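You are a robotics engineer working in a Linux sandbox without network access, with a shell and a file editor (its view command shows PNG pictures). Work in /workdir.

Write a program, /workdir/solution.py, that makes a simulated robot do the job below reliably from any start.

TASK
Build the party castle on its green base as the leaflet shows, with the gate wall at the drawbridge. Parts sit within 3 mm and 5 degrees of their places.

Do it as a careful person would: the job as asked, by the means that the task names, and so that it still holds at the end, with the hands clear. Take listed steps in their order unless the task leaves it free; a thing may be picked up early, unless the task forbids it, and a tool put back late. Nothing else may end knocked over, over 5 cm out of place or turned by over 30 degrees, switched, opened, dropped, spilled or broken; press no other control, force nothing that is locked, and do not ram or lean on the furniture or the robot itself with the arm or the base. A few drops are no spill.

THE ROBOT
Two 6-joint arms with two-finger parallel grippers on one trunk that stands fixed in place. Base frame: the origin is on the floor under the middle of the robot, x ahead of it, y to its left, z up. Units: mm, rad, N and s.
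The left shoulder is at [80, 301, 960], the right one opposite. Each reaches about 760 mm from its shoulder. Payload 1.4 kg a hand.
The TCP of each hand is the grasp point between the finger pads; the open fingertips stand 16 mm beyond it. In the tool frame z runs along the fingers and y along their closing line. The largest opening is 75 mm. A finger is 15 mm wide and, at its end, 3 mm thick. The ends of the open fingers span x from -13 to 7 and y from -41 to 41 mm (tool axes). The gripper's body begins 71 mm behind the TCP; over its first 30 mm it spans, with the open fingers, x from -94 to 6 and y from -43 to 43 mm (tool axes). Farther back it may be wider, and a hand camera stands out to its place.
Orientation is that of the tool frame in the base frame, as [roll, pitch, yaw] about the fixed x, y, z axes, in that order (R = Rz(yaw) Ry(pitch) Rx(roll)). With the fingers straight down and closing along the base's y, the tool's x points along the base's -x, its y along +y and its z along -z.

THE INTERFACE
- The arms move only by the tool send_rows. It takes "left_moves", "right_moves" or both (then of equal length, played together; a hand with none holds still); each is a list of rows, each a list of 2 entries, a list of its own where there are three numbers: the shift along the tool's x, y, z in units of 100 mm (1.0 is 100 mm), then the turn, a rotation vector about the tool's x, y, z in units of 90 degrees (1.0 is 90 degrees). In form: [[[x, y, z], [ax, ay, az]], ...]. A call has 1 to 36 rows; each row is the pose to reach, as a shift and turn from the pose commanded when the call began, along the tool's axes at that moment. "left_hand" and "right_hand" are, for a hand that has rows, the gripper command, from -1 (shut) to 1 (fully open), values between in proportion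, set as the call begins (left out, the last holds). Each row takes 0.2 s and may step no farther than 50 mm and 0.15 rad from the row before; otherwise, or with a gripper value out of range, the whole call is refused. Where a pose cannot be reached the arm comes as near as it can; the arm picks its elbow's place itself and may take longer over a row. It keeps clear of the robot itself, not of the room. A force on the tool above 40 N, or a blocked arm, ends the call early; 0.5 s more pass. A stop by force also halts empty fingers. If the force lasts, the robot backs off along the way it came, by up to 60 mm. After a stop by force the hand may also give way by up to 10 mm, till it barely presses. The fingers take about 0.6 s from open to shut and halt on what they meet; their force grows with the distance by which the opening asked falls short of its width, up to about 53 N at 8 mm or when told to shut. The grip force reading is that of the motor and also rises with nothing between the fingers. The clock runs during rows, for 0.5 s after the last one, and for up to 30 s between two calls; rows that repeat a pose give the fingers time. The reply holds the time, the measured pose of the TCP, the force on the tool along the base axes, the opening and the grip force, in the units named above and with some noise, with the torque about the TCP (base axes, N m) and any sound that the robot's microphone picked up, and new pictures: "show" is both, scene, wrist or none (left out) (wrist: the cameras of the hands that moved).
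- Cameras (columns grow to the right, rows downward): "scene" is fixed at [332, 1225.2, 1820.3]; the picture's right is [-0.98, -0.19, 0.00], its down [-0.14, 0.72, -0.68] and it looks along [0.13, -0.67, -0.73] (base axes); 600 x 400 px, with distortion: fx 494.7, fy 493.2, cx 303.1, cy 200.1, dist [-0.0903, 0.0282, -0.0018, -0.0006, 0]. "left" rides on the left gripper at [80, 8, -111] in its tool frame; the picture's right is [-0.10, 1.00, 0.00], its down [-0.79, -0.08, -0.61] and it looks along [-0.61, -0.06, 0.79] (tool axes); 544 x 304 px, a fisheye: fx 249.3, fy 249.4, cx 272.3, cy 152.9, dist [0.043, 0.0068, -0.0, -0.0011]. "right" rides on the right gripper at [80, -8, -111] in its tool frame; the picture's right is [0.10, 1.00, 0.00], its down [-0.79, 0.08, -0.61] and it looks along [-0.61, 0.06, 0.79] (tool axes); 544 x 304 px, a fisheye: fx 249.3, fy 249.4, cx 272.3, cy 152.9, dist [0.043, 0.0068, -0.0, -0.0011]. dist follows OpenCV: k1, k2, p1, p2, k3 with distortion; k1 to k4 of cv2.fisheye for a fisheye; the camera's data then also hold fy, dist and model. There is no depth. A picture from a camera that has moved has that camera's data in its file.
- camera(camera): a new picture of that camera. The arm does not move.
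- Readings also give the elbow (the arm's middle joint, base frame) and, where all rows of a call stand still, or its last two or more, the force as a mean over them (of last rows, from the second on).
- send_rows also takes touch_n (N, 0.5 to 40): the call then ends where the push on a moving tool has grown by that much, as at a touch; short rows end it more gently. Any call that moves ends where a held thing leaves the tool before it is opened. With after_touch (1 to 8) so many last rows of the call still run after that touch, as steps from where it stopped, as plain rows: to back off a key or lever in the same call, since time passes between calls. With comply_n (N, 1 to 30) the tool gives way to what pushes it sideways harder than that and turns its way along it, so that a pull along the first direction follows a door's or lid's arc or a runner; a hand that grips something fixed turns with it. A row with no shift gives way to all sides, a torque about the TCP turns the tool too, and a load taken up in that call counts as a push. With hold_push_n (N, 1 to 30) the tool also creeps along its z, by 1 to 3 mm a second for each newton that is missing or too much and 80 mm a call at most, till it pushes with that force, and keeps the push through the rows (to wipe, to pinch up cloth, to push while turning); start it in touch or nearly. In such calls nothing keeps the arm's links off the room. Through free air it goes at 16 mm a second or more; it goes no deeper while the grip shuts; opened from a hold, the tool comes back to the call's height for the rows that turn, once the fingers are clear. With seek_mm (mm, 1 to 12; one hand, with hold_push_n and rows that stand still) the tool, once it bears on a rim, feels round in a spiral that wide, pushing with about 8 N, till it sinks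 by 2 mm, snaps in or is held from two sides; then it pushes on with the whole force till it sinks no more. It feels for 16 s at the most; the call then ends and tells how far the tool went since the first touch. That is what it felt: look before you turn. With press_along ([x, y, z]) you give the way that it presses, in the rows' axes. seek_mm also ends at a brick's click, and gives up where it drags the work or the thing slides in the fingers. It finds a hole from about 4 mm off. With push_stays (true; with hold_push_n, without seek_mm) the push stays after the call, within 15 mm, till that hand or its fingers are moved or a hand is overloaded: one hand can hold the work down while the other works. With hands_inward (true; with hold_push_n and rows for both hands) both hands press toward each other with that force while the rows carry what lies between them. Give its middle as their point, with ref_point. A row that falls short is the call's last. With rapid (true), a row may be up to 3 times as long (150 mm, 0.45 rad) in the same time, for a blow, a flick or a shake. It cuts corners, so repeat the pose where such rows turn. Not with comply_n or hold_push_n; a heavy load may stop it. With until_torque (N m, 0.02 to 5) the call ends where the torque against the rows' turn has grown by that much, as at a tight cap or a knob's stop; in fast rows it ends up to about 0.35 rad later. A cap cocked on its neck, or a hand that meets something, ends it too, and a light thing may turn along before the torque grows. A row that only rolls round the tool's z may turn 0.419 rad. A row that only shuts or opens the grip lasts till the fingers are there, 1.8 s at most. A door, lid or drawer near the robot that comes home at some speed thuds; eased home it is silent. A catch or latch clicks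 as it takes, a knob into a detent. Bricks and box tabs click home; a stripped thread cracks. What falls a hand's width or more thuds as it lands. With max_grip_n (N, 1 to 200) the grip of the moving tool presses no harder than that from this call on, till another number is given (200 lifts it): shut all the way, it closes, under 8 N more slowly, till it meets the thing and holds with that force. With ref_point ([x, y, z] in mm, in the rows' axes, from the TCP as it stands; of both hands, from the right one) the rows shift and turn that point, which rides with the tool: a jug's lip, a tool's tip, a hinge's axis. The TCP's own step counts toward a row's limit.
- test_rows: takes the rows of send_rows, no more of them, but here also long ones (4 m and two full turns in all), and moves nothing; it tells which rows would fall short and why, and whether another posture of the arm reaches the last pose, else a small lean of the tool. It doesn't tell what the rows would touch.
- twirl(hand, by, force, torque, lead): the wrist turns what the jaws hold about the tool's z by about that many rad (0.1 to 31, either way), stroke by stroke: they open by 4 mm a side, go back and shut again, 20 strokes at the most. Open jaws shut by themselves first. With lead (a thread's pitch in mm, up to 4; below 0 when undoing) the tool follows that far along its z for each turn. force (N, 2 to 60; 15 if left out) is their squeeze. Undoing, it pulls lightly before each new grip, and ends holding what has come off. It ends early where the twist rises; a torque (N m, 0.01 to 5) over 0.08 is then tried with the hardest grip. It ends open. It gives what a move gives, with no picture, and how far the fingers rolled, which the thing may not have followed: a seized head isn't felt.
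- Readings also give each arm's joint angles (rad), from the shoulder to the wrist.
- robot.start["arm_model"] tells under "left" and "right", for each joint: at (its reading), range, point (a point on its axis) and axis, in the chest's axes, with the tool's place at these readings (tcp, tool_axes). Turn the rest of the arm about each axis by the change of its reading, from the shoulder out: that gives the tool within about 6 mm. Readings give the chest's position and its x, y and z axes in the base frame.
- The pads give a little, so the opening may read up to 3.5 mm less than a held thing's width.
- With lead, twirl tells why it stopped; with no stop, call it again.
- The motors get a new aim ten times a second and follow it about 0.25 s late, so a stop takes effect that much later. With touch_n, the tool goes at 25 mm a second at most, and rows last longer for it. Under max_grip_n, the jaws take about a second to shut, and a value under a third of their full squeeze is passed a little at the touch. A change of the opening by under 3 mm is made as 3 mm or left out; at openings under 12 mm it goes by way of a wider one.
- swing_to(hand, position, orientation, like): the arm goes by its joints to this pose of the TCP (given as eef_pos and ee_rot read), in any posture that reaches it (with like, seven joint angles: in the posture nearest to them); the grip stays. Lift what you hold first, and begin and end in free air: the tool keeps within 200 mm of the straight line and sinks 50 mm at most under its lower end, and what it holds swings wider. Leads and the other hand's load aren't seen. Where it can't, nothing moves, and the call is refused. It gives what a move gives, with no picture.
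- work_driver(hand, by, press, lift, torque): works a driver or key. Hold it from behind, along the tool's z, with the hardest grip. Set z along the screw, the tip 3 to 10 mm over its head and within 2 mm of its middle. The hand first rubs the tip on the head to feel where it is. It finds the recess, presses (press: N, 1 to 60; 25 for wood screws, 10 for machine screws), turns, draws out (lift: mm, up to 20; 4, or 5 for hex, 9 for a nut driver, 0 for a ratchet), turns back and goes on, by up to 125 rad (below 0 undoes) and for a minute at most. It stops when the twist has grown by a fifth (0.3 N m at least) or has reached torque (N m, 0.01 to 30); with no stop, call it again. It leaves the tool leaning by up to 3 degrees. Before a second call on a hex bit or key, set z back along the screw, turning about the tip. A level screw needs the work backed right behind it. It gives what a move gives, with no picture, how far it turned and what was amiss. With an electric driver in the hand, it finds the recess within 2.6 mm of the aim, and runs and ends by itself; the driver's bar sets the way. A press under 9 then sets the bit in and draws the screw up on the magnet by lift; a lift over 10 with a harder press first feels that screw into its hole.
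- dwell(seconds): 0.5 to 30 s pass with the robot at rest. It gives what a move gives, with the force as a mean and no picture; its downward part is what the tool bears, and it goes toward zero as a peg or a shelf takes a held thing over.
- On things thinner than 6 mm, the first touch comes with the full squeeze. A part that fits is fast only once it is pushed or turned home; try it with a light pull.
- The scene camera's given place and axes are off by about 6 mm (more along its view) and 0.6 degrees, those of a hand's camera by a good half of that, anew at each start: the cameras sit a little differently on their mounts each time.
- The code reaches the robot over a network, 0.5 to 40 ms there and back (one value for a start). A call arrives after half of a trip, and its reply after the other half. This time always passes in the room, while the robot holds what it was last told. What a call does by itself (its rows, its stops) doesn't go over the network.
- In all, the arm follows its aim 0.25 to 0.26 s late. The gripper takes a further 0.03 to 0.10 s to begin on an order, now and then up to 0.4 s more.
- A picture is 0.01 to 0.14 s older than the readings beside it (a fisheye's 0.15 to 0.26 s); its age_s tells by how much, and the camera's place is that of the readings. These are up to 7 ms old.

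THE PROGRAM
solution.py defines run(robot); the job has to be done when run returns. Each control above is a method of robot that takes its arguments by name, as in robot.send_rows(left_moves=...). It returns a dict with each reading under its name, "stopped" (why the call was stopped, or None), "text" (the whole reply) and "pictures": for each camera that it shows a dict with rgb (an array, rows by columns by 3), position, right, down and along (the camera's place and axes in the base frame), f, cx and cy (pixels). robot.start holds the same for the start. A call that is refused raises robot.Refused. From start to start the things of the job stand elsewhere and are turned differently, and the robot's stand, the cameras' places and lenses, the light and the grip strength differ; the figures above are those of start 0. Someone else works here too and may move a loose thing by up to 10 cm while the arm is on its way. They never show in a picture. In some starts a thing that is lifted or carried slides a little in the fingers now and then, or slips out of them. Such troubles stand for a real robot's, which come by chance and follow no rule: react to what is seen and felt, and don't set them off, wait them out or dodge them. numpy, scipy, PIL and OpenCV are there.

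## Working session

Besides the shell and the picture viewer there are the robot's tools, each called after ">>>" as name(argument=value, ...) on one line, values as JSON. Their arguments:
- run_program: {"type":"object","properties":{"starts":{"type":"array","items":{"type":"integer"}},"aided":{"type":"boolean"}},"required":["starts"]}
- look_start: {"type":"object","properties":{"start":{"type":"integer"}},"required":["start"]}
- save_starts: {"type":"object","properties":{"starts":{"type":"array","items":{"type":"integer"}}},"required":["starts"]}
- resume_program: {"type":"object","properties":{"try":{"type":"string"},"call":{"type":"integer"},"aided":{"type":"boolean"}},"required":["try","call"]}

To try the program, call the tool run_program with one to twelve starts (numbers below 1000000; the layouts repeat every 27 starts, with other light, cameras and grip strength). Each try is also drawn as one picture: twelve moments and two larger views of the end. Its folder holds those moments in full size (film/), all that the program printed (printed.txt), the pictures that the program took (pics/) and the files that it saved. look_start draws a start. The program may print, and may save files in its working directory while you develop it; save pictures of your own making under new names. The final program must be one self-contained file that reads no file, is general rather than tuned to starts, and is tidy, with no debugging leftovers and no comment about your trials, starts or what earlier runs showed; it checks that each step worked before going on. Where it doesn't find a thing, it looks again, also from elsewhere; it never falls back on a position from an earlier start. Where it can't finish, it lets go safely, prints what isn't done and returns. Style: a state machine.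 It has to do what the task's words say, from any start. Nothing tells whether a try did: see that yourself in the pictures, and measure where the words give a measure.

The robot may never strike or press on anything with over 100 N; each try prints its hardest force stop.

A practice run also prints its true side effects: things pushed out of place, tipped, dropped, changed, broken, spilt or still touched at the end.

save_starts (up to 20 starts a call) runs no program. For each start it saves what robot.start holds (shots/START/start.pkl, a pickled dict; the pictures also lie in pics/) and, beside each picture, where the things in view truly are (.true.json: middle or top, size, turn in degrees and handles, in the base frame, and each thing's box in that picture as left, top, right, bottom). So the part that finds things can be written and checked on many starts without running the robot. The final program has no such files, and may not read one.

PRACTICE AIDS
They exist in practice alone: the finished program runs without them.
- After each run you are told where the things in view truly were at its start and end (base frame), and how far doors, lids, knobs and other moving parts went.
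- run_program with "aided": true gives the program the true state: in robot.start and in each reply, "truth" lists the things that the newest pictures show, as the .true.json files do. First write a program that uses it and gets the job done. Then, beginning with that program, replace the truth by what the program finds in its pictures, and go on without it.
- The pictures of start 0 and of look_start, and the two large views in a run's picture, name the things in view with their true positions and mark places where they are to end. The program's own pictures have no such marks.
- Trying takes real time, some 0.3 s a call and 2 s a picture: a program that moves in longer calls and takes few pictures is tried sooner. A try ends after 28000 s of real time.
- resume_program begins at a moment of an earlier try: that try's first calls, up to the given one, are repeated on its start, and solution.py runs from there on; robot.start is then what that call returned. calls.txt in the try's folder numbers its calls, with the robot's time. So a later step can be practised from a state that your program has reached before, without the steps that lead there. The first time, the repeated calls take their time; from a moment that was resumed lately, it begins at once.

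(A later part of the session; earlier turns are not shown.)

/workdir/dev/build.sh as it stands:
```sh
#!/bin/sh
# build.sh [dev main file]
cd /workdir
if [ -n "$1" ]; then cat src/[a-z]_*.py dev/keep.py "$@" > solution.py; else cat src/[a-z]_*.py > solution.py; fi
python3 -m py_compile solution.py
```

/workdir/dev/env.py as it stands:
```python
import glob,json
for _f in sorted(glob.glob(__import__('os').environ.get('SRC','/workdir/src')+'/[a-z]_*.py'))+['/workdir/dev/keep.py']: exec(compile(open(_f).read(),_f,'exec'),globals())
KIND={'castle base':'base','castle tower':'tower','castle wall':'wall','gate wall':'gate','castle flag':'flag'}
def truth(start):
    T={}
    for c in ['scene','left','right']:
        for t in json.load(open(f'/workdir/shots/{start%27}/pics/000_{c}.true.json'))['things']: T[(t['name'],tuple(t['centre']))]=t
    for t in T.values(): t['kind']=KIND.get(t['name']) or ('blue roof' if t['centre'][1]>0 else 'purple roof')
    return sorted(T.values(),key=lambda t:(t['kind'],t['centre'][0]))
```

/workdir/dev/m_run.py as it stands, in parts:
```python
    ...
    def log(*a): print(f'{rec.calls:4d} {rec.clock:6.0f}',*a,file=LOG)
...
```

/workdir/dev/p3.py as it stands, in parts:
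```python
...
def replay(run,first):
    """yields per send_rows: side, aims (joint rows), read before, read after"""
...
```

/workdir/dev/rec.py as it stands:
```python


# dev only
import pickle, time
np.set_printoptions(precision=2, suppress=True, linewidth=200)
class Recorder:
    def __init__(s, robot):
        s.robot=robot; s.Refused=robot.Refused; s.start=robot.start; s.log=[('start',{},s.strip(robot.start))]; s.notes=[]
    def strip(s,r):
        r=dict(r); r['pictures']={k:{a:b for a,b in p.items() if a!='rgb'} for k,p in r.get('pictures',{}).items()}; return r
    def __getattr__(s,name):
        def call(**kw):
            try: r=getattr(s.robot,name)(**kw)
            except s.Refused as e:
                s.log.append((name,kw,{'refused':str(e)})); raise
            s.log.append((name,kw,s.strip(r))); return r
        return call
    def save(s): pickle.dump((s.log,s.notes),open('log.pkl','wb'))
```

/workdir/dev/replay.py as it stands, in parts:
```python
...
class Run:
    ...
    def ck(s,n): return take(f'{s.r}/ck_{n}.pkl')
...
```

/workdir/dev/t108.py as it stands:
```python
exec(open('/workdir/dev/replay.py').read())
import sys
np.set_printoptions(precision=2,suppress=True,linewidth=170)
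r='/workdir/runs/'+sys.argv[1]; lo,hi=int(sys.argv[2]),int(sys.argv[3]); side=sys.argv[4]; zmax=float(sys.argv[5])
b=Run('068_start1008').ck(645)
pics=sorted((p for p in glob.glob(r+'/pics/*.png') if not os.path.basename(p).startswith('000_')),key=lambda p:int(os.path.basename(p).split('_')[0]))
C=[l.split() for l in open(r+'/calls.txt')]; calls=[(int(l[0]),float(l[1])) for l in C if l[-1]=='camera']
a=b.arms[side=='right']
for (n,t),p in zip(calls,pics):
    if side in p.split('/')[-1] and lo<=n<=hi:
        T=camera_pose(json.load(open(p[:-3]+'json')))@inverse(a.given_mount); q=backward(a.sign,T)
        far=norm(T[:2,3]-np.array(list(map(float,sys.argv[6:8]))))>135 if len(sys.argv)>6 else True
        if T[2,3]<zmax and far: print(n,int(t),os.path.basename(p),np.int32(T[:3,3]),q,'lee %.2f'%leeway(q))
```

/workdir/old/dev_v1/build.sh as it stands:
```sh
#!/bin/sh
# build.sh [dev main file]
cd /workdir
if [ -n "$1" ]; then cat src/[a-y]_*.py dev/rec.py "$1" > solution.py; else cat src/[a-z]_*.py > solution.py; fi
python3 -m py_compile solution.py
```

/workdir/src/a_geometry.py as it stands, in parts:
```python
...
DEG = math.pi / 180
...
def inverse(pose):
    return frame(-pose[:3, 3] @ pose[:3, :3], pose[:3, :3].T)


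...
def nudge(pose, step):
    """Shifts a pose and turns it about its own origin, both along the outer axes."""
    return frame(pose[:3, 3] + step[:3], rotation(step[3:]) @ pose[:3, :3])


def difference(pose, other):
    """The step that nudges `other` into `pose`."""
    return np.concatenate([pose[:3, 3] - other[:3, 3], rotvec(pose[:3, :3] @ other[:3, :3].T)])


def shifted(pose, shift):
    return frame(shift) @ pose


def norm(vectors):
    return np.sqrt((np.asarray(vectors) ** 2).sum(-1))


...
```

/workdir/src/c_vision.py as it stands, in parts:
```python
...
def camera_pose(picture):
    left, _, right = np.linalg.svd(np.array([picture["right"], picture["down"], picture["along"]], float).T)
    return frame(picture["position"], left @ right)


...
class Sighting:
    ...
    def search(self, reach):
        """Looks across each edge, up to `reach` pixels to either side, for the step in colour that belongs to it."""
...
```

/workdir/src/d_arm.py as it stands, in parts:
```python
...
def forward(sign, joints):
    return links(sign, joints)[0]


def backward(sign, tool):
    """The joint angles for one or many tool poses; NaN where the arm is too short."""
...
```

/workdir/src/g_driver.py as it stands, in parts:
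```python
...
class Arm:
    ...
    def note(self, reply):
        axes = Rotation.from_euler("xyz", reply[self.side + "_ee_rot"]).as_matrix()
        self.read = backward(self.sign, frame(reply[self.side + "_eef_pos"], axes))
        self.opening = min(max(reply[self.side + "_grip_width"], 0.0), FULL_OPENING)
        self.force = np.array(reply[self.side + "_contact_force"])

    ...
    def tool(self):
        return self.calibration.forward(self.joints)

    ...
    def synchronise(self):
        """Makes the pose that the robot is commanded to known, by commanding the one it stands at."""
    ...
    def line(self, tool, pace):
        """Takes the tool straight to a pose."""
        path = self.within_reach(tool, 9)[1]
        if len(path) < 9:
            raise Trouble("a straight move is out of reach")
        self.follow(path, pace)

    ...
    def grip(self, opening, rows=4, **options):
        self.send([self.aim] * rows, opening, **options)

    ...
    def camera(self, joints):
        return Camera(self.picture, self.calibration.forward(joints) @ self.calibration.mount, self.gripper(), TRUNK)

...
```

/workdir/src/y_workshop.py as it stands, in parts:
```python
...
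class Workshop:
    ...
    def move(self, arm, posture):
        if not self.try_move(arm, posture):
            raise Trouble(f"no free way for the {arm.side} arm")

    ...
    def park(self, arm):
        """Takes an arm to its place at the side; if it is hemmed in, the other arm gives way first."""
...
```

```bash
cd /workdir && grep -n swing_to runs/067_start1000/calls.txt | awk -F'[: ]' '{printf "%s ",$2}'; echo; python3 dev/t108.py 067_start1000 225 500 left 880 514 89; python3 dev/t108.py 067_start1000 575 900 left 860 514 89;  sed -n '636,650p' runs/067_start1000/calls.txt | tr '\n' ';'
```

```text
1 3 6 8 12 38 64 83 100 150 187 227 276 324 340 377 444 495 538 579 619 632 674 719 782 830 837 888 890 893 897 903 913 919 925 950 956 973 998 1015 1021 
232 397 268_left.png [674 493 864] [-0.39  0.98  1.11  0.13  1.12 -0.41] lee 0.68
234 399 270_left.png [690 489 837] [-0.38  1.09  1.02  0.1   1.13 -0.39] lee 0.60
236 400 272_left.png [701 486 823] [-0.37  1.16  0.94  0.1   1.12 -0.39] lee 0.52
246 413 282_left.png [695 486 835] [-0.37  1.14  0.9   0.21  1.12 -0.39] lee 0.48
281 467 320_left.png [ 437 -157  864] [ 0.83  1.06  0.75  0.81  1.23 -0.65] lee 0.33
283 468 322_left.png [ 437 -165  830] [ 0.84  1.12  0.77  0.73  1.24 -0.64] lee 0.34
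285 470 324_left.png [ 438 -173  817] [ 0.85  1.16  0.75  0.69  1.23 -0.63] lee 0.32
466 731 513_left.png [323 184 872] [-0.1   0.02  2.64  0.1   0.85  1.47] lee 0.16
468 731 515_left.png [323 184 873] [-0.1   0.02  2.64  0.1   0.85  1.47] lee 0.16
471 735 518_left.png [323 184 873] [-0.1   0.02  2.64  0.09  0.85  1.48] lee 0.16
474 740 521_left.png [323 184 872] [-0.1   0.02  2.65  0.09  0.85  1.48] lee 0.15
477 744 524_left.png [323 184 872] [-0.1   0.02  2.65  0.09  0.85  1.48] lee 0.15
480 749 527_left.png [323 184 872] [-0.1   0.02  2.65  0.09  0.85  1.48] lee 0.15
483 754 530_left.png [323 183 872] [-0.1   0.02  2.65  0.09  0.85  1.48] lee 0.15
486 756 533_left.png [323 183 872] [-0.1   0.02  2.65  0.09  0.85  1.48] lee 0.15
489 759 537_left.png [322 183 872] [-0.1   0.02  2.65  0.09  0.85  1.48] lee 0.15
493 763 541_left.png [322 183 872] [-0.1   0.02  2.65  0.09  0.85  1.48] lee 0.15
500 778 548_left.png [444 524 824] [-0.49  0.48  1.95  0.13  1.76  0.34] lee 0.85
584 898 635_left.png [ 332 -198  820] [1.13 1.02 0.97 0.73 1.98 0.95] lee 0.55
586 900 637_left.png [ 346 -197  787] [1.11 1.09 0.99 0.64 1.99 0.92] lee 0.56
588 901 639_left.png [ 351 -203  772] [1.11 1.13 0.96 0.6  2.   0.92] lee 0.53
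637 980 689_left.png [ 353 -284  835] [ 1.19  1.07  1.05  0.08  1.86 -0.11] lee 0.63
639 982 691_left.png [ 368 -299  804] [ 1.18  1.24  0.85  0.12  1.87 -0.12] lee 0.42
641 984 694_left.png [ 373 -308  794] [ 1.17  1.32  0.74  0.14  1.86 -0.13] lee 0.32
679 1037 733_left.png [498 347 853] [-0.17  0.67  1.42  1.04  1.15 -1.78] lee 0.28
681 1039 735_left.png [500 340 818] [-0.16  0.72  1.49  0.91  1.14 -1.75] lee 0.30
683 1041 737_left.png [501 334 799] [-0.14  0.75  1.52  0.83  1.15 -1.74] lee 0.32
726 1105 781_left.png [562 320 801] [-0.06  1.06  0.92  1.14  1.79  1.53] lee 0.40
737 1127 792_left.png [564 317 852] [-0.05  1.    0.83  1.26  1.26 -1.53] lee 0.27
750 1150 806_left.png [568 314 836] [0.01 0.92 1.05 1.05 1.95 1.57] lee 0.49
752 1152 808_left.png [568 319 815] [0.   0.94 1.1  0.98 1.95 1.56] lee 0.50
835 1272 892_left.png [616 352 844] [-0.21  1.2   0.54  1.19  0.93 -1.28] lee 0.12
842 1282 900_left.png [610 365 845] [-0.31  1.1   0.81  1.01  0.66 -1.41] lee 0.39
844 1284 902_left.png [617 341 809] [-0.24  1.08  1.    0.76  0.73 -1.32] lee 0.50
846 1286 904_left.png [620 332 797] [-0.22  1.08  1.04  0.69  0.76 -1.29] lee 0.52
636 980.8 s send_rows;637 980.8 s camera;638 982.5 s send_rows;639 982.6 s camera;640 984.4 s send_rows;641 984.5 s camera;642 985.6 s send_rows;643 986.8 s send_rows;644 987.9 s send_rows;645 989.0 s send_rows;646 990.1 s send_rows;647 991.3 s send_rows;648 994.4 s send_rows;649 996.1 s send_rows;650 997.2 s send_rows;
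```

```bash
cd /workdir && python3 dev/t108.py 067_start1000 715 760 left 2000; sed -n '719,756p' runs/067_start1000/calls.txt | sed 's/send_rows/r/;s/ s / /' | tr '\n' ';'; echo;  python3 dev/t108.py 067_start1000 826 850 left 2000; sed -n '826,850p' runs/067_start1000/calls.txt | sed 's/send_rows/r/;s/ s / /' | tr '\n' ';'
```

```text
716 1086 770_left.png [433  57 991] [ 0.47  0.55  1.08  1.34  1.04 -1.45] lee 0.20
721 1100 776_left.png [583 251 931] [0.07 0.77 0.98 1.11 1.76 1.62] lee 0.43
724 1103 779_left.png [571 322 862] [-0.07  1.03  0.74  1.31  1.75  1.51] lee 0.23
726 1105 781_left.png [562 320 801] [-0.06  1.06  0.92  1.14  1.79  1.53] lee 0.40
730 1112 785_left.png [ 581  328 1027] [-0.22  0.76  0.7   1.37  1.29  1.79] lee 0.16
732 1114 787_left.png [ 597  403 1006] [-0.34  0.8   0.74  1.21  1.33  1.67] lee 0.31
734 1123 789_left.png [629 282 994] [ 0.05  0.8   0.74  1.15  1.39 -1.83] lee 0.23
737 1127 792_left.png [564 317 852] [-0.05  1.    0.83  1.26  1.26 -1.53] lee 0.27
741 1135 796_left.png [610 260 966] [ 0.25  0.97  0.58  1.26  1.91 -1.37] lee 0.16
743 1137 798_left.png [639 339 980] [ 0.1   0.96  0.6   1.16  1.92 -1.67] lee 0.17
745 1144 800_left.png [640 291 999] [-0.1   0.83  0.74  1.04  1.44  1.54] lee 0.31
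748 1148 803_left.png [564 306 870] [0.03 0.9  0.95 1.19 1.95 1.58] lee 0.35
750 1150 806_left.png [568 314 836] [0.01 0.92 1.05 1.05 1.95 1.57] lee 0.49
752 1152 808_left.png [568 319 815] [0.   0.94 1.1  0.98 1.95 1.56] lee 0.50
760 1167 816_left.png [474 162 974] [0.32 0.58 1.08 1.39 1.83 1.53] lee 0.15
719 1093.0 swing_to;720 1100.4 r;721 1100.4 camera;722 1101.8 r;723 1103.9 r;724 1103.9 camera;725 1105.7 r;726 1105.7 camera;727 1107.8 r;728 1110.0 r;729 1112.7 r;730 1112.8 camera;731 1114.6 r;732 1114.6 camera;733 1123.3 r;734 1123.4 camera;735 1124.8 r;736 1127.1 r;737 1127.1 camera;738 1129.5 r;739 1131.8 r;740 1135.0 r;741 1135.0 camera;742 1137.0 r;743 1137.0 camera;744 1144.8 r;745 1144.8 camera;746 1146.2 r;747 1148.8 r;748 1148.8 camera;749 1150.6 r;750 1150.6 camera;751 1152.4 r;752 1152.4 camera;753 1155.8 r;754 1157.5 r;755 1158.6 r;756 1161.8 r;
828 1259 885_left.png [ 514   99 1015] [ 0.46  0.14  1.91 -0.02  1.68 -0.11] lee 0.89
832 1268 889_left.png [639 452 959] [-0.32  0.87  0.81  0.88  1.09 -1.41] lee 0.38
835 1272 892_left.png [616 352 844] [-0.21  1.2   0.54  1.19  0.93 -1.28] lee 0.12
839 1278 896_left.png [555 302 922] [ 0.12  0.88  0.82  1.29  1.69 -1.14] lee 0.25
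842 1282 900_left.png [610 365 845] [-0.31  1.1   0.81  1.01  0.66 -1.41] lee 0.39
844 1284 902_left.png [617 341 809] [-0.24  1.08  1.    0.76  0.73 -1.32] lee 0.50
846 1286 904_left.png [620 332 797] [-0.22  1.08  1.04  0.69  0.76 -1.29] lee 0.52
826 1259.3 r;827 1259.3 camera;828 1259.3 camera;829 1264.3 r;830 1265.1 swing_to;831 1268.6 r;832 1268.6 camera;833 1270.2 r;834 1272.6 r;835 1272.6 camera;836 1273.9 r;837 1275.0 swing_to;838 1278.2 r;839 1278.2 camera;840 1279.4 r;841 1282.9 r;842 1282.9 camera;843 1284.7 r;844 1284.7 camera;845 1286.4 r;846 1286.4 camera;847 1287.6 r;848 1288.7 r;849 1289.8 r;850 1291.0 r;
```

```bash
cd /workdir && python3 - <<'EOF'
import cv2,numpy as np
r='runs/067_start1000/pics/'
n=['776','779','781','792','889','892','896','900','904']
T=[cv2.putText(cv2.imread(f'{r}{k}_left.png'),k,(5,18),0,.6,(0,255,255),2) for k in n]
cv2.imwrite('viz/a.png',np.vstack([np.hstack(T[i:i+3]) for i in (0,3,6)]))
EOF
grep -n "flag" runs/068_start1000/log.txt | head -32 | cut -c1-190
```

```text
3:  98    200    found gate[ 502 -152  778]L0 wall[ 625 -149  770]L0 wall[ 439 -154  770]L0 wall[ 563 -150  770]L0 blue roof[362 340 762]L13 blue roof[453 528 766]L0 purple roof[ 365 -175  7
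432: 692   1065   -> front right flag [491 313 770] left pinch [ 2.  0. 50.] tilt 27 in part 30 skew 0 open 29.0 rest None cpu 2
435: 697   1077    confirm flag True [ 1.5  2.5  0.3 -0.1 -0.1 -0.1] 78:91 ('tool-miss', array([ 38.8,  77.4, 150.3,   1.2, -11.7,  25.1])) true [ 6 -3 -2] L4 Y0
436: 699   1079    confirm flag True [ 0.2  0.7  0.3  0.6 -0.1  0.2] 77:91/64:84 ('tool-miss', array([-2. ,  9.3, 54.3, -0.4,  0.5, -0.4])) true [ 6 -3 -2] L4 Y-0
437: 701   1081    confirm flag True [ 1.  -0.1 -1.6  0.3  0.1 -0. ] 75:89/59:77/59:67 ('tool-miss', array([-1. ,  4.2, 22.6, -0.3, -0.2, -0.1])) true [ 5 -3  0] L4 Y-0
438: 703   1083    confirm flag True [-0.1 -0.6 -0.7 -0.1  0.1  0. ] 75:89/64:82/60:67/51:66 ('tool-miss', array([-0. , -0.7,  3.2,  0.2, -0.5, -0.3])) true [ 5 -2  0] L4 Y-0
458: 731   1124   -> front left flag [553 312 770] left pinch [ 2.  0. 50.] tilt 11 in part 8 skew 0 open 29.0 rest None cpu 1
461: 736   1142    confirm flag True [ 2.7  0.2 -0.2 -0.2  1.   0.5] 46:86 ('tool-miss', array([ 22.4, -36.1, 149.5,  -6.9, -11.2,  13.4])) true [ 4  0 -2] L4 Y-0
462: 738   1144    confirm flag True [ 1.3  0.6  0.6  1.7 -1.4 -0.6] 51:92/37:83 ('tool-miss', array([-0.4, -3.9, 55.9, -1.8,  1.3,  0.9])) true [ 4  0 -2] L4 Y0
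463: 740   1146    confirm flag True [-2.6  2.1 -1.2  1.4  1.1  0.3] 47:88/37:86/57:90 ('tool-miss', array([-5.3, -5.9,  8.9, -1.6,  0.4, -0.3])) true [ 6 -1  0] L4 Y-0
464: 742   1147    confirm flag None [0. 0. 0. 0. 0. 0.] 43:92/57:107/35:105/41:107 ('tool-miss', array([ 3.7,  0.1,  5.2,  0.1, -1.2,  0.2])) true [ 6 -1  0] L4 Y-0
491: 772   1188   -> back right flag [430 313 770] right pinch [ 2.  0. 50.] tilt 70 in part 68 skew 32 open 59.0 rest None cpu 1
494: 777   1198    confirm flag True [ 0.7 -0.1 -0.4 -0.7  0.6  0.5] 81:110 ('tool-miss', array([ -23. , -155.7,  133.6,  -34.2,    4.4,   -9.4])) true [ 6  0 -1] L4 Y-0
495: 779   1201    confirm flag True [ 0.4  3.8 -0.1  0.9  0.  -0.3] 80:110/97:100 ('tool-miss', array([-14.8, -31. ,  47.6,  -1.5,  -0.5,   0.3])) true [ 5 -4 -1] L4 Y0
496: 781   1203    confirm flag True [ 1.3  1.9  2.2  0.5 -0.3 -0.1] 83:111/98:102/104:108 ('tool-miss', array([ -4.5, -10.8,  21.5,   0.1,  -0. ,  -0.1])) true [ 4 -5 -3] L4 Y0
497: 783   1205    confirm flag True [-0.2 -1.1  0.6  0.1 -0.2  0.2] 84:111/99:102/106:110/79:85 ('tool-miss', array([ 4.1,  3.9, 14.3,  1.1, -0.4, -0.2])) true [ 5 -4 -3] L4 Y0
520: 815   1253   -> back left flag [615 314 770] left pinch [ 2.  0. 50.] tilt 42 in part 45 skew 24 open 53.0 rest None cpu 0
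523: 820   1264    confirm flag True [ 2.5  2.2 -0.6  2.3  0.8  0. ] 99:113 ('tool-miss', array([ 19.5,  65.5, 168.9,  21.6, -12.5,   8.2])) true [-146 -153  135] L4 Y-22
524: 822   1266    confirm flag True [ 1.8  0.1 -1.2 -0.5 -0.2 -0. ] 99:111/97:109 ('tool-miss', array([-9.8, 15.9, 56.9,  0.9,  0.1, -0. ])) true [-148 -153  136] L4 Y-22
525: 824   1268    confirm flag True [ 0.2 -2.1 -0.8 -0.3 -0.4 -0.1] 99:109/97:109/103:109 ('tool-miss', array([-3. ,  8.5, 21.9,  0.6,  0.1,  0.1])) true [-148 -151  137] L4 Y-22
526: 826   1270    confirm flag True [-0.  -1.1 -0.9 -0.1 -0.  -0.1] 100:109/93:107/104:107/101:105 ('tool-miss', array([-0.9,  0.1,  3.9,  0.4,  0. ,  0.1])) true [-148 -150  138] L4 Y-21
587: 898   1388    seen front right flag 50:69/86:89/84:89/60:83 [-0.2  1.   1.1  3.4 -0.5 -1.1] true [4 0 0] L4 Y0
588: 898   1388    seen front left flag 72:98/79:89/28:46/49:96 [-0.1  1.2  1.3  3.4 -0.   0.6] true [ 4 -1  0] L4 Y-0
589: 898   1388    seen back right flag 17:19/13:16/52:79/26:61 [ 0.8  0.7  1.   3.4 -1.5  0.4] true [3 0 0] L4 Y-0
590: 898   1388    seen back left flag 0:1/73:89/0:8/16:49 [ 0.1  1.   0.8  3.4 -0.5 42.3] true [ -57 -132    0] L4 Y-42
593: 902   1394    look front left flag 2 twist -0.2 lean 3.5 share 0.84 0:107/0:110 true [ 5 -1  0] L4 Y0 [ 0.2 -0.5  0.8] [0.2 0.2 1. ]
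596: 906   1401    look front right flag 2 twist -0.1 lean 3.6 share 0.85 0:95/0:110 true [4 0 0] L4 Y-1 [ 0.1 -0.5  0.9] [0.1 0.3 1. ]
599: 913   1417    look back right flag 2 twist 1.0 lean 3.6 share 0.77 0:108/4:104 true [ 5 -1  0] L4 Y-1 [ 0.2 -0.5  0.9] [0.8 0.5 0.4]
602: 919   1430    look back left flag 2 twist 37.7 lean 4.6 share 0.94 86:94/31:31 true [ -55 -132    1] L4 Y-37 [-0.1 -0.5  0.9] [-0.3  0.1  1. ]
604: 924   1444    flag twist 32.2 lean 3.2 78:91 tool-miss [-23.7 -20.   45.7  -0.4   0.7   0.2] touch nan true [ -54 -133    1] L4 Y-32
606: 926   1447    flag twist 32.1 lean 4.1 92:102 tool-miss [ 1.7 -2.   4.3 -0.1 -0.  -0.2] touch 38.2 true [ -53 -133    1] L4 Y-32
610: 930   1454    flag twist 11.8 lean 3.0 98:103 tool-miss [ 2.7 -0.8  6.8  0.3 -0.5 -0.1] touch 7.2 true [-128   47    0] L4 Y-12
```

View /workdir/viz/a.png

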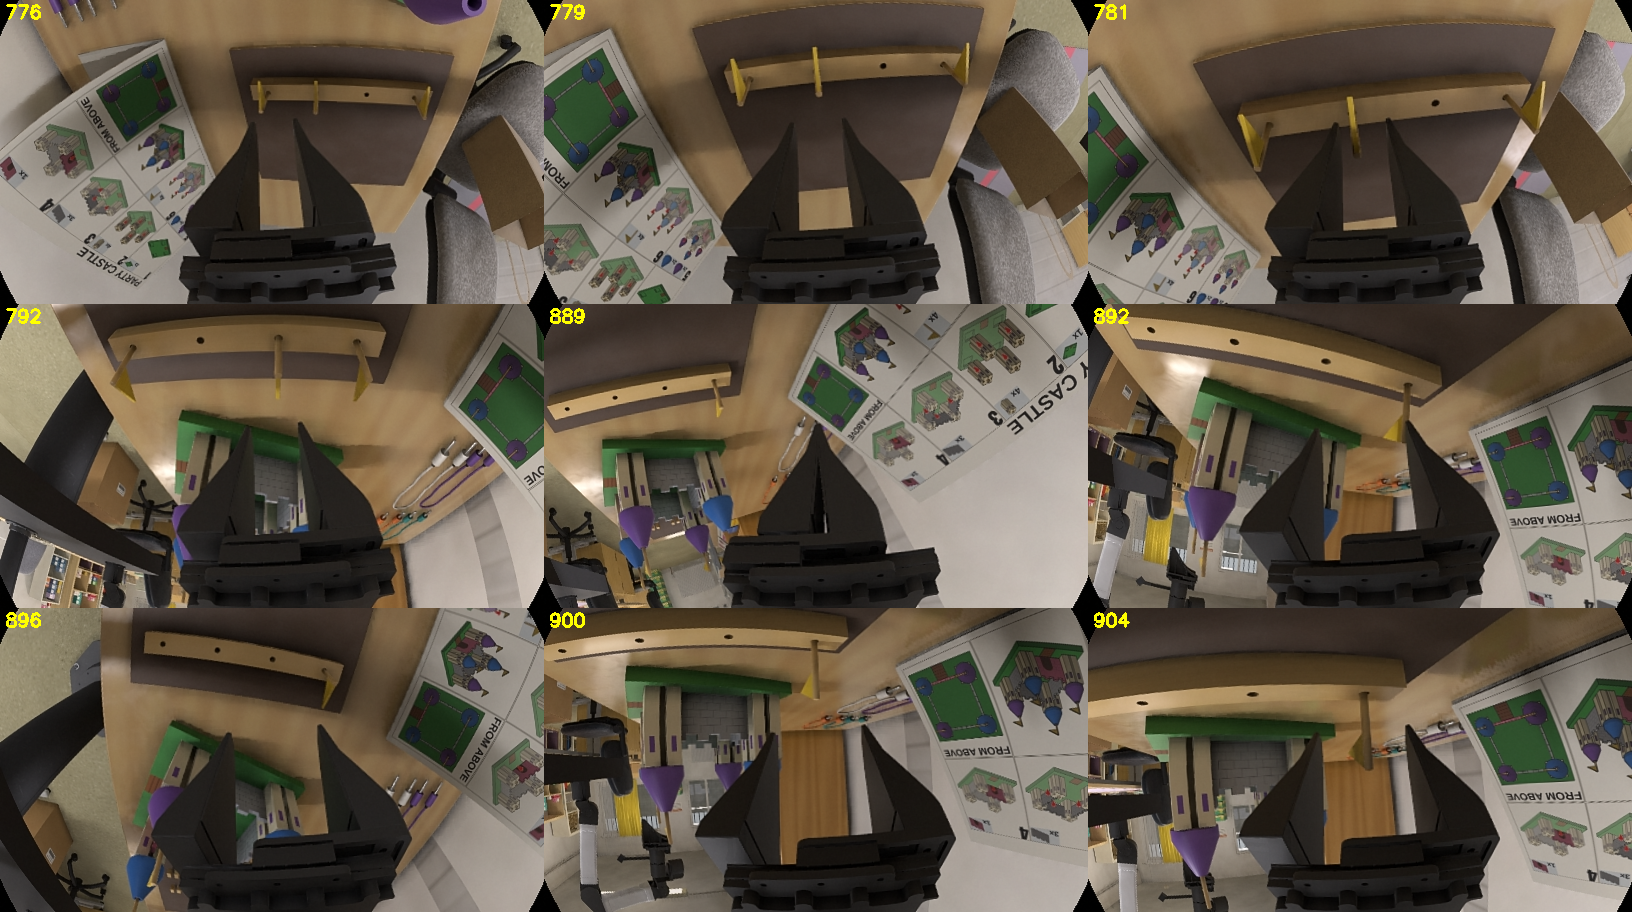

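```bash
cd /workdir && cat > dev/t109.py <<'EOF'
exec(open('/workdir/dev/replay.py').read())
np.set_printoptions(precision=2,suppress=True,linewidth=190)
rows=[]
for d in sorted(glob.glob('/workdir/runs/06[2-8]_*')+glob.glob('/workdir/runs/05[6-9]_*')):
    if not os.path.exists(d+'/log.txt') or not os.path.exists(d+'/pics'): continue
    R=Run(os.path.basename(d)); L=R.log
    for i,l in enumerate(L):
        if l.split()[2]!='GRASP': continue
        seg=[]
        for k in L[i+1:]:
            seg.append(k)
            if k.split()[2] in('CHOOSE','RECOVER'): break
        c=[k for k in seg if 'tool-miss' in k]
        if len(c)<3: continue
        if not hasattr(R,'b'): R.b=R.ck(R.cks[0])
        Q=[]
        for k in c[1:3]:
            p=R.M.get(int(k.split()[0]))
            if not p: break
            side='right' if 'right' in os.path.basename(p) else 'left'; a=R.b.arms[side=='right']
            Q.append(backward(a.sign,camera_pose(json.load(open(p[:-3]+'json')))@inverse(a.given_mount)))
        if len(Q)<2: continue
        T=[np.array([float(x) for x in re.search(r"tool-miss', array\(\[(.*?)\]",k).group(1).split(',')]) for k in c[1:3]]
        rows.append((os.path.basename(d),c[2].split()[0],c[2].split()[3],side,norm(T[1][:3]),T[1][2],Q[0],Q[1],T[0][3:]))
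print(len(rows),np.percentile([r[4] for r in rows],[0.5,1,5,50,95,99]))
for r in rows:
    if r[4]<15.5 or r[4]>30: print(*r[:4],round(r[4],1),r[5],r[6],r[7]-r[6],r[8])
pickle.dump(rows,open('/tmp/t109.pkl','wb'))
EOF
timeout 550 python3 dev/t109.py | cut -c1-190
```

```text
1281 [ 6.64 12.75 18.17 21.13 25.16 27.36]
057_start251 713 purple right 3.3 -0.0 [0.06 0.55 2.26 0.72 1.44 0.32] [ 0.01  0.06  0.03 -0.09 -0.    0.01] [-0.3  0.8 -0.3]
057_start252 644 flag left 15.3 14.9 [0.19 1.05 0.77 1.29 2.15 1.47] [-0.03  0.01  0.14 -0.19 -0.01 -0.05] [0.6 1.4 0.8]
058_start282 619 blue left 2.7 -0.4 [-0.2   0.58  2.22  0.75  1.73 -0.23] [-0.    0.06  0.02 -0.08  0.   -0.01] [-0.3  0.4 -0.1]
058_start288 810 flag left 13.8 13.1 [ 0.01  1.01  0.84  1.33  1.27 -1.61] [ 0.02 -0.    0.15 -0.17  0.02  0.03] [-1.3  1.5 -0.7]
059_start297 454 wall left 31.6 31.0 [ 0.67  1.13  0.82  0.45  0.92 -0.67] [ 0.02  0.06 -0.02 -0.09  0.01  0.03] [ 0.  -0.6 -0.7]
059_start298 890 flag left 13.1 3.5 [0.12 1.08 0.76 0.99 2.22 1.17] [ 0.02  0.01  0.21 -0.23  0.12 -0.01] [-6.5  3.2 -0.3]
059_start305 573 purple right 1.4 0.2 [0.13 0.55 2.24 0.75 1.48 0.28] [ 0.    0.06  0.01 -0.08 -0.   -0.  ] [-0.3  0.7 -0.4]
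059_start307 893 flag left 13.9 13.4 [-0.14  1.    0.92  1.17  0.89 -1.6 ] [ 0.07 -0.02  0.16 -0.2   0.11  0.05] [-6.3  1.4  1.2]
059_start311 460 wall left 31.6 31.1 [ 0.9   1.06  0.83  0.71  1.17 -0.47] [ 0.01  0.09 -0.07 -0.05 -0.    0.02] [-0.1 -1.4 -0.2]
062_start315 436 wall right 14.2 9.1 [-0.03  1.26  0.52  1.17  0.64 -1.69] [ 0.03 -0.01  0.19 -0.18 -0.    0.05] [-0.8 -1.2  0.2]
062_start322 253 tower left 4.5 3.1 [-0.32  1.33  0.68  0.31  1.77  0.42] [-0.01  0.18 -0.29  0.12 -0.02  0.01] [ 0.8 -0.6  0. ]
062_start322 435 wall right 13.6 11.0 [ 0.08  1.28  0.48  1.23  0.83 -1.52] [ 0.01  0.03  0.09 -0.13 -0.    0.03] [-0.6 -0.2  0.4]
064_start329 300 wall right 13.0 10.2 [ 0.16  1.23  0.47  1.46  1.14 -1.65] [ 0.01 -0.03  0.22 -0.18 -0.    0.01] [-0.3  0.2  0. ]
064_start332 586 purple right 2.0 0.2 [0.38 0.59 2.18 0.8  1.66 0.12] [-0.    0.06  0.02 -0.08 -0.    0.  ] [-0.2  0.4  0.2]
064_start335 680 flag left 14.2 12.3 [0.13 0.87 1.1  1.27 1.93 1.78] [-0.03 -0.01  0.17 -0.2  -0.02 -0.05] [1.3 1.1 0.8]
064_start336 651 blue left 1.8 0.5 [-0.26  0.58  2.19  0.78  1.68 -0.19] [-0.    0.06  0.02 -0.08  0.01 -0.  ] [-0.4  0.5 -0.1]
065_start342 368 wall right 11.0 6.8 [-0.04  1.26  0.58  1.42  0.54 -1.71] [ 0.04 -0.01  0.17 -0.2  -0.    0.07] [-0.7 -0.6  0.2]
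065_start349 277 tower left 6.5 5.6 [-0.32  1.33  0.7   0.31  1.77  0.42] [-0.01  0.15 -0.24  0.09 -0.01 -0.01] [ 0.4 -0.8  0.2]
065_start349 431 wall right 9.6 4.3 [ 0.07  1.3   0.42  1.26  0.84 -1.53] [ 0.02  0.02  0.16 -0.15 -0.01  0.03] [-1.2 -1.1  0. ]
068_start1000 292 wall left 11.3 10.4 [ 0.83  1.07  0.72  0.82  1.23 -0.64] [ 0.01  0.11 -0.05 -0.04  0.01  0.01] [-0.5 -0.3  0.1]
068_start1000 740 flag left 11.9 8.9 [-0.06  0.95  0.91  1.19  1.76  1.52] [ 0.01  0.01  0.18 -0.18  0.03 -0.01] [-1.8  1.3  0.9]
068_start1008 654 flag left 6.8 -0.5 [0.21 1.   0.9  1.18 2.18 1.52] [-0.03  0.36 -0.49  0.29 -0.   -0.  ] [-1.3 -7.2 -1.8]
068_start1009 331 wall right 8.6 5.5 [ 0.09  1.12  0.62  1.32  1.04 -1.47] [ 0.02  0.01  0.18 -0.16  0.    0.02] [ 0.1 -1.2  0.1]
```

```bash
cd /workdir && cat dev/keep.py | head -50; ls runs/068_start1000/ck_* | sed 's/.*ck_//;s/.pkl//' | sort -n | tail -4; tail -3 runs/068_start1000/calls.txt; sed -n '120,200p' dev/m_run.py
```

```text
# dev only
import pickle, time, os, glob, io, sys, traceback
np.set_printoptions(precision=2, suppress=True, linewidth=220)
G_=globals()
def fmt(d): return np.round(d*[1,1,1,1/DEG,1/DEG,1/DEG],1)
class Recorder:
    def __init__(s, robot, first=0):
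        s.robot=robot; s.Refused=robot.Refused; s.start=robot.start; s.calls=first; s.pics=collections.Counter(); s.clock=0; s.log=[]
    truth=scene=None; watch=staticmethod(lambda t:0)
    def __getattr__(s,name):
        def call(**kw):
            s.calls+=1
            if s.scene and name=='send_rows': kw['show']='scene'
            r=getattr(s.robot,name)(**kw)
            if s.scene and name=='send_rows': s.scene(r,kw); r['pictures']={}
            s.clock=r.get('clock',s.clock); s.last=r
            if r.get('truth') is not None and name=='camera': s.truth=r['truth']; s.watch(r['truth'])
            for h,p in r.get('pictures',{}).items(): s.pics[h]+=1; p['number']=s.calls
            return r
        return call
class Keeper(pickle.Pickler):
    def persistent_id(s,o):
        if isinstance(o,type) and G_.get(o.__name__) is o and o.__module__==Recorder.__module__: return ('class',o.__name__)
        if isinstance(o,Recorder): return ('robot',)
        if isinstance(o,Slot): return ('slot',o.name)
        if o is s.refused: return ('refused',)
        if isinstance(o,Shape):
            for k,v in SHAPES.items():
                if v is o: return ('shape',k)
            if hasattr(o,'made'): return ('made',)+o.made
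        if isinstance(o,np.ndarray) and o.shape==(304,544,3):
            return ('image',str(o.dtype),cv2.imencode('.jpg',np.clip(o,0,255).astype(np.uint8),[1,97,cv2.IMWRITE_JPEG_SAMPLING_FACTOR,cv2.IMWRITE_JPEG_SAMPLING_FACTOR_444])[1].tobytes())
class Taker(pickle.Unpickler):
    robot=None
    def persistent_load(s,p):
        if p[0]=='class': return G_[p[1]]
        if p[0]=='robot': return s.robot
        if p[0]=='slot': return [x for st in STEPS for x in st if x.name==p[1]][0]
        if p[0]=='refused': return getattr(s.robot,'Refused',KeyError)
        if p[0]=='shape': return SHAPES[p[1]]
        if p[0]=='made': return G_[p[1]](*p[2])
        if p[0]=='image': return cv2.imdecode(np.frombuffer(p[2],np.uint8),1).astype(p[1])
def _mark(name):
    f=G_[name]
    def g(*a): o=f(*a); o.made=(name,a); return o
    G_[name]=g
for _n in('hand_shape','wrist_shape','limb_shape'): _mark(_n)
def keep(o,path):
951
978
1007
1011
1011 1622.2 s camera
1012 1628.8 s send_rows
1013 1629.6 s swing_to
        if w.missing() and 'views' in opt or opt.get('views')=='2': keep(w,f'views_{rec.calls}.pkl')
    class Stop(Exception): pass
    STATES=[n for n in vars(Builder) if n in 'prepare take_stock choose approach grasp set_down carry line_up push_home check_place recover finish post_observer inspect turn_flag reach_flag check_flag'.split()]
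    for n in STATES:
        @patch(Builder,n)
        def _(f,w,n=n):
            cur[0]=n
            if n in('choose','recover'):
                w.call=rec.calls; w.state=n; w.sightings=None; v=w.views; w.views=[]; keep(w,f'ck_{rec.calls}.pkl'); w.views=v
                with open('fits.pkl','wb') as o: pickle.dump(FITS,o)
            if len(w.placed)>=int(opt.get('parts',99)) and n=='choose' or w.troubles>int(opt.get('troubles',99)): raise Stop
            log(n.upper()); t=time.process_time()
            try: r=f(w)
            except w.setbacks as e: log('  TROUBLE',e,traceback.format_exc() if isinstance(e,ValueError) else ''); w.said=getattr(w,'said',[])+[f'{rec.calls} {n} {e}'[:90]]; raise
            if n=='choose' and r==w.approach:
                k=w.take; T=k.pose@k.tool
                log('  ->',w.slot.name,np.int32(w.part.centre),k.arm.side,'pinch',k.grasp.pinch,'tilt %.0f'%(math.acos(-T[2,2])/DEG),'in part %.0f'%(math.acos(-k.grasp.tool[2,2])/DEG),'skew %.0f'%(k.skew/DEG),'open',k.opening,'rest',None if w.rest is None else (np.int32(w.rest[:3,3]),round(lean_of(w.rest)/DEG)),'cpu %.0f'%(time.process_time()-t))
            return r
    G_['print']=lambda *a,**k:(__import__('builtins').print(*a,**k) if k else log('PRINT',*a))
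    try: experiment(b) if 'experiment' in G_ else b.run(getattr(b,state.__name__ if not resumed else b.state))
    except Stop: pass
    except Exception: log(traceback.format_exc()); b.said=getattr(b,'said',[])+[traceback.format_exc()[-200:]]
    with open('fits.pkl','wb') as o: pickle.dump(FITS,o)
    b.views=[]; b.sightings=None; keep(b,'end.pkl')
    log('END placed',len(b.placed),'troubles',b.troubles,'cpu',round(time.process_time()-t0))
    __import__('builtins').print(len(b.placed),'placed')
```

```bash
cd /workdir && cat > dev/x_over.py <<'EOF'


def experiment(b):
    a=b.arms[0]; b.park(a); b.park(a.other); a.grip(29,2)
    real=a.robot
    cases=[([-0.07,1.03,0.74,1.31,1.75,1.51],[-6,-4,-35],0),([-0.06,0.95,0.91,1.19,1.76,1.52],[0,0,-35],0),
           ([-0.21,1.2,0.54,1.19,0.93,-1.28],[5,-10,-33],0),([-0.1,0.995,0.896,1.176,2.176,1.516],[3,13,-33],7)]
    for q,shift,ang in cases:
        q=np.array(q)+a.calibration.offsets; top=a.calibration.forward(q); goal=nudge(top,np.array([*shift,0,ang*DEG,0.]))
        high=a.calibration.backward(shifted(top,np.array([-30,-40,90.])))
        if np.isnan(high).any(): high=q-np.array([0,.3,0,0,0,0])
        for pace in (16,16,9,5):
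            try:
                b.move(a,high); b.move(a,q); q0=a.joints; g=a.calibration.backward(goal); c0=real.clock
                a.line(goal,pace); txt=real.last['text']
                log('case',np.round(q[:4],2),'pace',pace,'t %.1f'%(real.clock-c0),'plan',np.round((g-q0)[1:4]*1e3),'err',np.round((a.joints-g)[1:4]*1e3),'strain',np.round((a.aim-a.read)[1:4]*1e3),'tool',np.round(difference(a.tool,goal)[:3],1),'F',a.force)
                z=[]
                for k in range(3): a.note(real.dwell(seconds=0.5)); z.append(round(difference(a.tool,goal)[2],1))
                log('      then',*z)
            except Trouble as e: log('case',np.round(q[:4],2),'pace',pace,'TROUBLE',e,a.force,a.tool[:3,3]); a.synchronise()
EOF
echo "parts=99 troubles=8 resume=/workdir/runs/068_start1000/ck_1011.pkl" > dev/options.txt; dev/build.sh dev/m_run.py dev/x_over.py && echo ok
```

```text
ok
```

>>> resume_program(try="068_start1000", call=1011, aided=true)

```text
start 1000: the program ran to its end; ended at 1772 s after 93 calls; force stops 2, the hardest at 40 N; side effects: none; picture: runs/069_start1000/film.png
truly, at the start (base frame, mm): castle base middle [514.0, 89.0, 739.0], turned -110.0 degrees; castle tower middle [444.0, 639.0, 785.0], turned 105.0 degrees; castle wall middle [567.0, -152.0, 770.0], turned -89.0 degrees; tower roof middle [460.0, 527.0, 766.0], turned 61.0 degrees; castle flag middle [437.0, 313.0, 769.0], turned -90.0 degrees; castle tower middle [535.0, 415.0, 794.0], turned -94.0 degrees; castle wall middle [443.0, -155.0, 770.0], turned -89.0 degrees; tower roof middle [400.0, -289.0, 766.0], turned -7.0 degrees; castle flag middle [499.0, 313.0, 769.0], turned -90.0 degrees; castle tower middle [608.0, 603.0, 785.0], turned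 53.0 degrees; castle wall middle [629.0, -151.0, 770.0], turned -89.0 degrees; tower roof middle [369.0, -176.0, 757.0], turned -2.0 degrees; castle flag middle [561.0, 313.0, 769.0], turned -90.0 degrees; castle tower middle [707.0, 479.0, 785.0], turned 78.0 degrees; gate wall middle [505.0, -154.0, 778.0], turned -89.0 degrees; tower roof middle [370.0, 339.0, 762.0], turned 121.0 degrees
truly, at the end (base frame, mm): castle base middle [514.0, 89.0, 739.0], turned -110.0 degrees; castle tower middle [478.0, 177.0, 795.0], turned -20.0 degrees; castle wall middle [584.0, 63.0, 779.0], turned -110.0 degrees; tower roof middle [608.0, 129.0, 867.0], turned -17.0 degrees; castle flag middle [554.0, -18.0, 904.0], turned -110.0 degrees; castle tower middle [609.0, 129.0, 795.0], turned -110.0 degrees; castle wall middle [543.0, 153.0, 779.0], turned -21.0 degrees; tower roof middle [560.0, -2.0, 867.0], turned -79.0 degrees; castle flag middle [422.0, 31.0, 904.0], turned -111.0 degrees; castle tower middle [560.0, -3.0, 795.0], turned -20.0 degrees; castle wall middle [494.0, 21.0, 779.0], turned 160.0 degrees; tower roof middle [477.0, 178.0, 867.0], turned -8.0 degrees; castle flag middle [472.0, 162.0, 904.0], turned -110.0 degrees; castle tower middle [428.0, 46.0, 795.0], turned 70.0 degrees; gate wall middle [453.0, 111.0, 787.0], turned -111.0 degrees; tower roof middle [428.0, 47.0, 867.0], turned 12.0 degrees
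16 placed
```

```bash
cd /workdir && cp old/solution_067.py solution.py; cut -c12-230 runs/069_start1000/log.txt
```

```text
 case [-0.07  1.03  0.74  1.41] pace 16 TROUBLE left hand out of reach, approached as far as the arm can: row 10 (row 10: joint 4 at its end (1 is at the shoulder); short by 20.0 mm and 0.07 rad) [-13.1   0.6  -7.6] [53
 case [-0.07  1.03  0.74  1.41] pace 16 TROUBLE left hand out of reach, approached as far as the arm can: row 3 (row 3: joint 4 at its end (1 is at the shoulder); short by 4.0 mm and 0.035 rad) [-13.1   2.2  -7.9] [570.
 case [-0.07  1.03  0.74  1.41] pace 9 TROUBLE left hand out of reach, approached as far as the arm can: row 3 (row 3: joint 4 at its end (1 is at the shoulder); short by 7.0 mm and 0.035 rad) [ 0.2  1.5 -2.4] [579.01 2
 case [-0.07  1.03  0.74  1.41] pace 5 TROUBLE left hand out of reach, approached as far as the arm can: row 3 (row 3: joint 4 at its end (1 is at the shoulder); short by 6.0 mm and 0.035 rad) [-5.1  0.5 -5.4] [583.87 2
 case [-0.06  0.95  0.91  1.29] pace 16 t 1.7 plan [  31.   93. -118.] err [-14.  21.  -9.] strain [ 22. -15.   3.] tool [-1.6 -0.9  1.6] F [-7.7 -0.5 -0.3]
       then 1.5 1.4 1.4
 case [-0.06  0.95  0.91  1.29] pace 16 t 1.7 plan [  24.   99. -121.] err [-12.  10.  -6.] strain [20. -5.  0.] tool [ 0.4 -0.1  3.1] F [-5.9 -0.3  1.3]
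       then 3.0 3.0 2.9
 case [-0.06  0.95  0.91  1.29] pace 9 t 2.2 plan [  32.   87. -115.] err [-15.  16. -14.] strain [ 23. -10.   8.] tool [1.1 0.2 3.1] F [-8.6 -0.1  0.1]
       then 3.1 3.0 3.0
 case [-0.06  0.95  0.91  1.29] pace 5 t 2.6 plan [  37.   69. -109.] err [-4. -1.  3.] strain [12.  6. -8.] tool [0.1 1.5 2. ] F [-5.2 -0.3  0.4]
       then 1.9 1.9 1.8
 case [-0.21  1.2   0.54  1.29] pace 16 t 1.7 plan [  17.  136. -136.] err [ 35.   7. -16.] strain [-24.  -2.   9.] tool [ -3.4  -3.  -19.8] F [ 3.3  1.  -1.9]
       then -19.6 -19.5 -19.4
 case [-0.21  1.2   0.54  1.29] pace 16 t 1.6 plan [  12.   75. -111.] err [21. -1. -0.] strain [-10.   6.  -6.] tool [ -2.5  -3.5 -10.3] F [-6.7 -1.7 -0.8]
       then -9.3 -9.2 -9.1
 case [-0.21  1.2   0.54  1.29] pace 9 t 2.0 plan [   6.   90. -126.] err [43. -1.  3.] strain [-31.   5.  -9.] tool [ -7.1  -2.6 -22.1] F [11.2  2.9 -1.8]
       then -21.9 -21.8 -21.8
 case [-0.21  1.2   0.54  1.29] pace 5 t 2.9 plan [ 51.  62. -98.] err [-10.  10. -14.] strain [18. -5.  7.] tool [ 2.  -1.3  2.6] F [-11.4  -4.8  -1.1]
       then 2.7 2.7 2.5
 case [-0.1   1.    0.9   1.27] pace 16 t 1.7 plan [ 287. -424.  243.] err [  -3.  -34. -166.] strain [ 12.  20. 176.] tool [46.6  5.3  8.3] F [-15.3   0.9  -3.1]
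       then 2.0 -33.3 -42.9
 case [-0.1   1.    0.9   1.27] pace 16 t 1.7 plan [ 285. -380.  215.] err [ -14.   -6. -172.] strain [ 23.  -7. 182.] tool [43.6  4.1  6.8] F [-16.2  -0.4  -3. ]
       then -0.6 -34.4 -28.3
 case [-0.1   1.    0.9   1.27] pace 9 t 2.1 plan [ 286. -399.  225.] err [ -23.   35. -178.] strain [ 31. -46. 187.] tool [36.4  4.7  0.6] F [-17.7  -0.3  -2.7]
       then 2.0 -1.6 -1.7
 case [-0.1   1.    0.9   1.27] pace 5 t 2.8 plan [ 280. -399.  221.] err [  14.   -5. -178.] strain [ -4.  -8. 188.] tool [40.8  4.1 -8.1] F [-1.5  0.7 -3.4]
       then -20.9 -20.6 -20.6
 END placed 16 troubles 0 cpu 1
```

```bash
cd /workdir && cat > dev/x_over.py <<'EOF'


def experiment(b):
    a=b.arms[0]; b.park(a); b.park(a.other); a.grip(29,2)
    real=a.robot; log('offsets',np.round(a.calibration.offsets*1e3))
    def show(tag): log('   ',tag,'read',np.round(a.read,3).tolist(),'aim-read',np.int32((a.aim-a.read)*1e3),'F',a.force,np.int32(a.tool[:3,3]))
    cases=[([-0.21,1.2,0.54,1.19,0.93,-1.28],[5,-10,-33],0),([-0.1,0.995,0.896,1.176,2.176,1.516],[3,13,-33],7)]
    for q,shift,ang in cases:
        q=np.array(q)+a.calibration.offsets; top=a.calibration.forward(q); goal=nudge(top,np.array([*shift,0,ang*DEG,0.]))
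        high=q-np.array([0,.3,-.2,.1,0,0])
        for pace in (16,):
            try:
                b.move(a,high); show('high'); b.move(a,q); show('top')
                for k in range(3): a.note(real.dwell(seconds=0.5)); show('dwell')
                a.line(goal,pace); txt=real.last['text']; show('line'); log(txt.replace('\n',' | ')[:700])
                for k in range(8): a.note(real.dwell(seconds=0.5)); show('dwell')
                r=real.camera(camera='scene'); cv2.imwrite(f'sc_{ang}.png',r['pictures']['scene']['rgb'][:,:,::-1])
            except Trouble as e: log('case',np.round(q[:4],2),'pace',pace,'TROUBLE',e,a.force,a.tool[:3,3]); a.synchronise()
EOF
dev/build.sh dev/m_run.py dev/x_over.py && echo ok
```

```text
ok
```

>>> resume_program(try="068_start1000", call=1011, aided=true)

```text
start 1000: the program ran to its end; ended at 1674 s after 34 calls; force stops 0; side effects: none; picture: runs/070_start1000/film.png
truly, at the start (base frame, mm): castle base middle [514.0, 89.0, 739.0], turned -110.0 degrees; castle tower middle [444.0, 639.0, 785.0], turned 105.0 degrees; castle wall middle [567.0, -152.0, 770.0], turned -89.0 degrees; tower roof middle [460.0, 527.0, 766.0], turned 61.0 degrees; castle flag middle [437.0, 313.0, 769.0], turned -90.0 degrees; castle tower middle [535.0, 415.0, 794.0], turned -94.0 degrees; castle wall middle [443.0, -155.0, 770.0], turned -89.0 degrees; tower roof middle [400.0, -289.0, 766.0], turned -7.0 degrees; castle flag middle [499.0, 313.0, 769.0], turned -90.0 degrees; castle tower middle [608.0, 603.0, 785.0], turned 53.0 degrees; castle wall middle [629.0, -151.0, 770.0], turned -89.0 degrees; tower roof middle [369.0, -176.0, 757.0], turned -2.0 degrees; castle flag middle [561.0, 313.0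, 769.0], turned -90.0 degrees; castle tower middle [707.0, 479.0, 785.0], turned 78.0 degrees; gate wall middle [505.0, -154.0, 778.0], turned -89.0 degrees; tower roof middle [370.0, 339.0, 762.0], turned 121.0 degrees
truly, at the end (base frame, mm): castle base middle [514.0, 89.0, 739.0], turned -110.0 degrees; castle tower middle [478.0, 177.0, 795.0], turned -20.0 degrees; castle wall middle [584.0, 63.0, 779.0], turned -110.0 degrees; tower roof middle [608.0, 129.0, 867.0], turned -17.0 degrees; castle flag middle [554.0, -18.0, 904.0], turned -110.0 degrees; castle tower middle [609.0, 129.0, 795.0], turned -110.0 degrees; castle wall middle [543.0, 153.0, 779.0], turned -21.0 degrees; tower roof middle [560.0, -2.0, 867.0], turned -79.0 degrees; castle flag middle [422.0, 31.0, 904.0], turned -111.0 degrees; castle tower middle [560.0, -3.0, 795.0], turned -20.0 degrees; castle wall middle [494.0, 21.0, 779.0], turned 160.0 degrees; tower roof middle [477.0, 178.0, 867.0], turned -8.0 degrees; castle flag middle [472.0, 162.0, 904.0], turned -110.0 degrees; castle tower middle [428.0, 46.0, 795.0], turned 70.0 degrees; gate wall middle [453.0, 111.0, 787.0], turned -111.0 degrees; tower roof middle [428.0, 47.0, 867.0], turned 12.0 degrees
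16 placed
```

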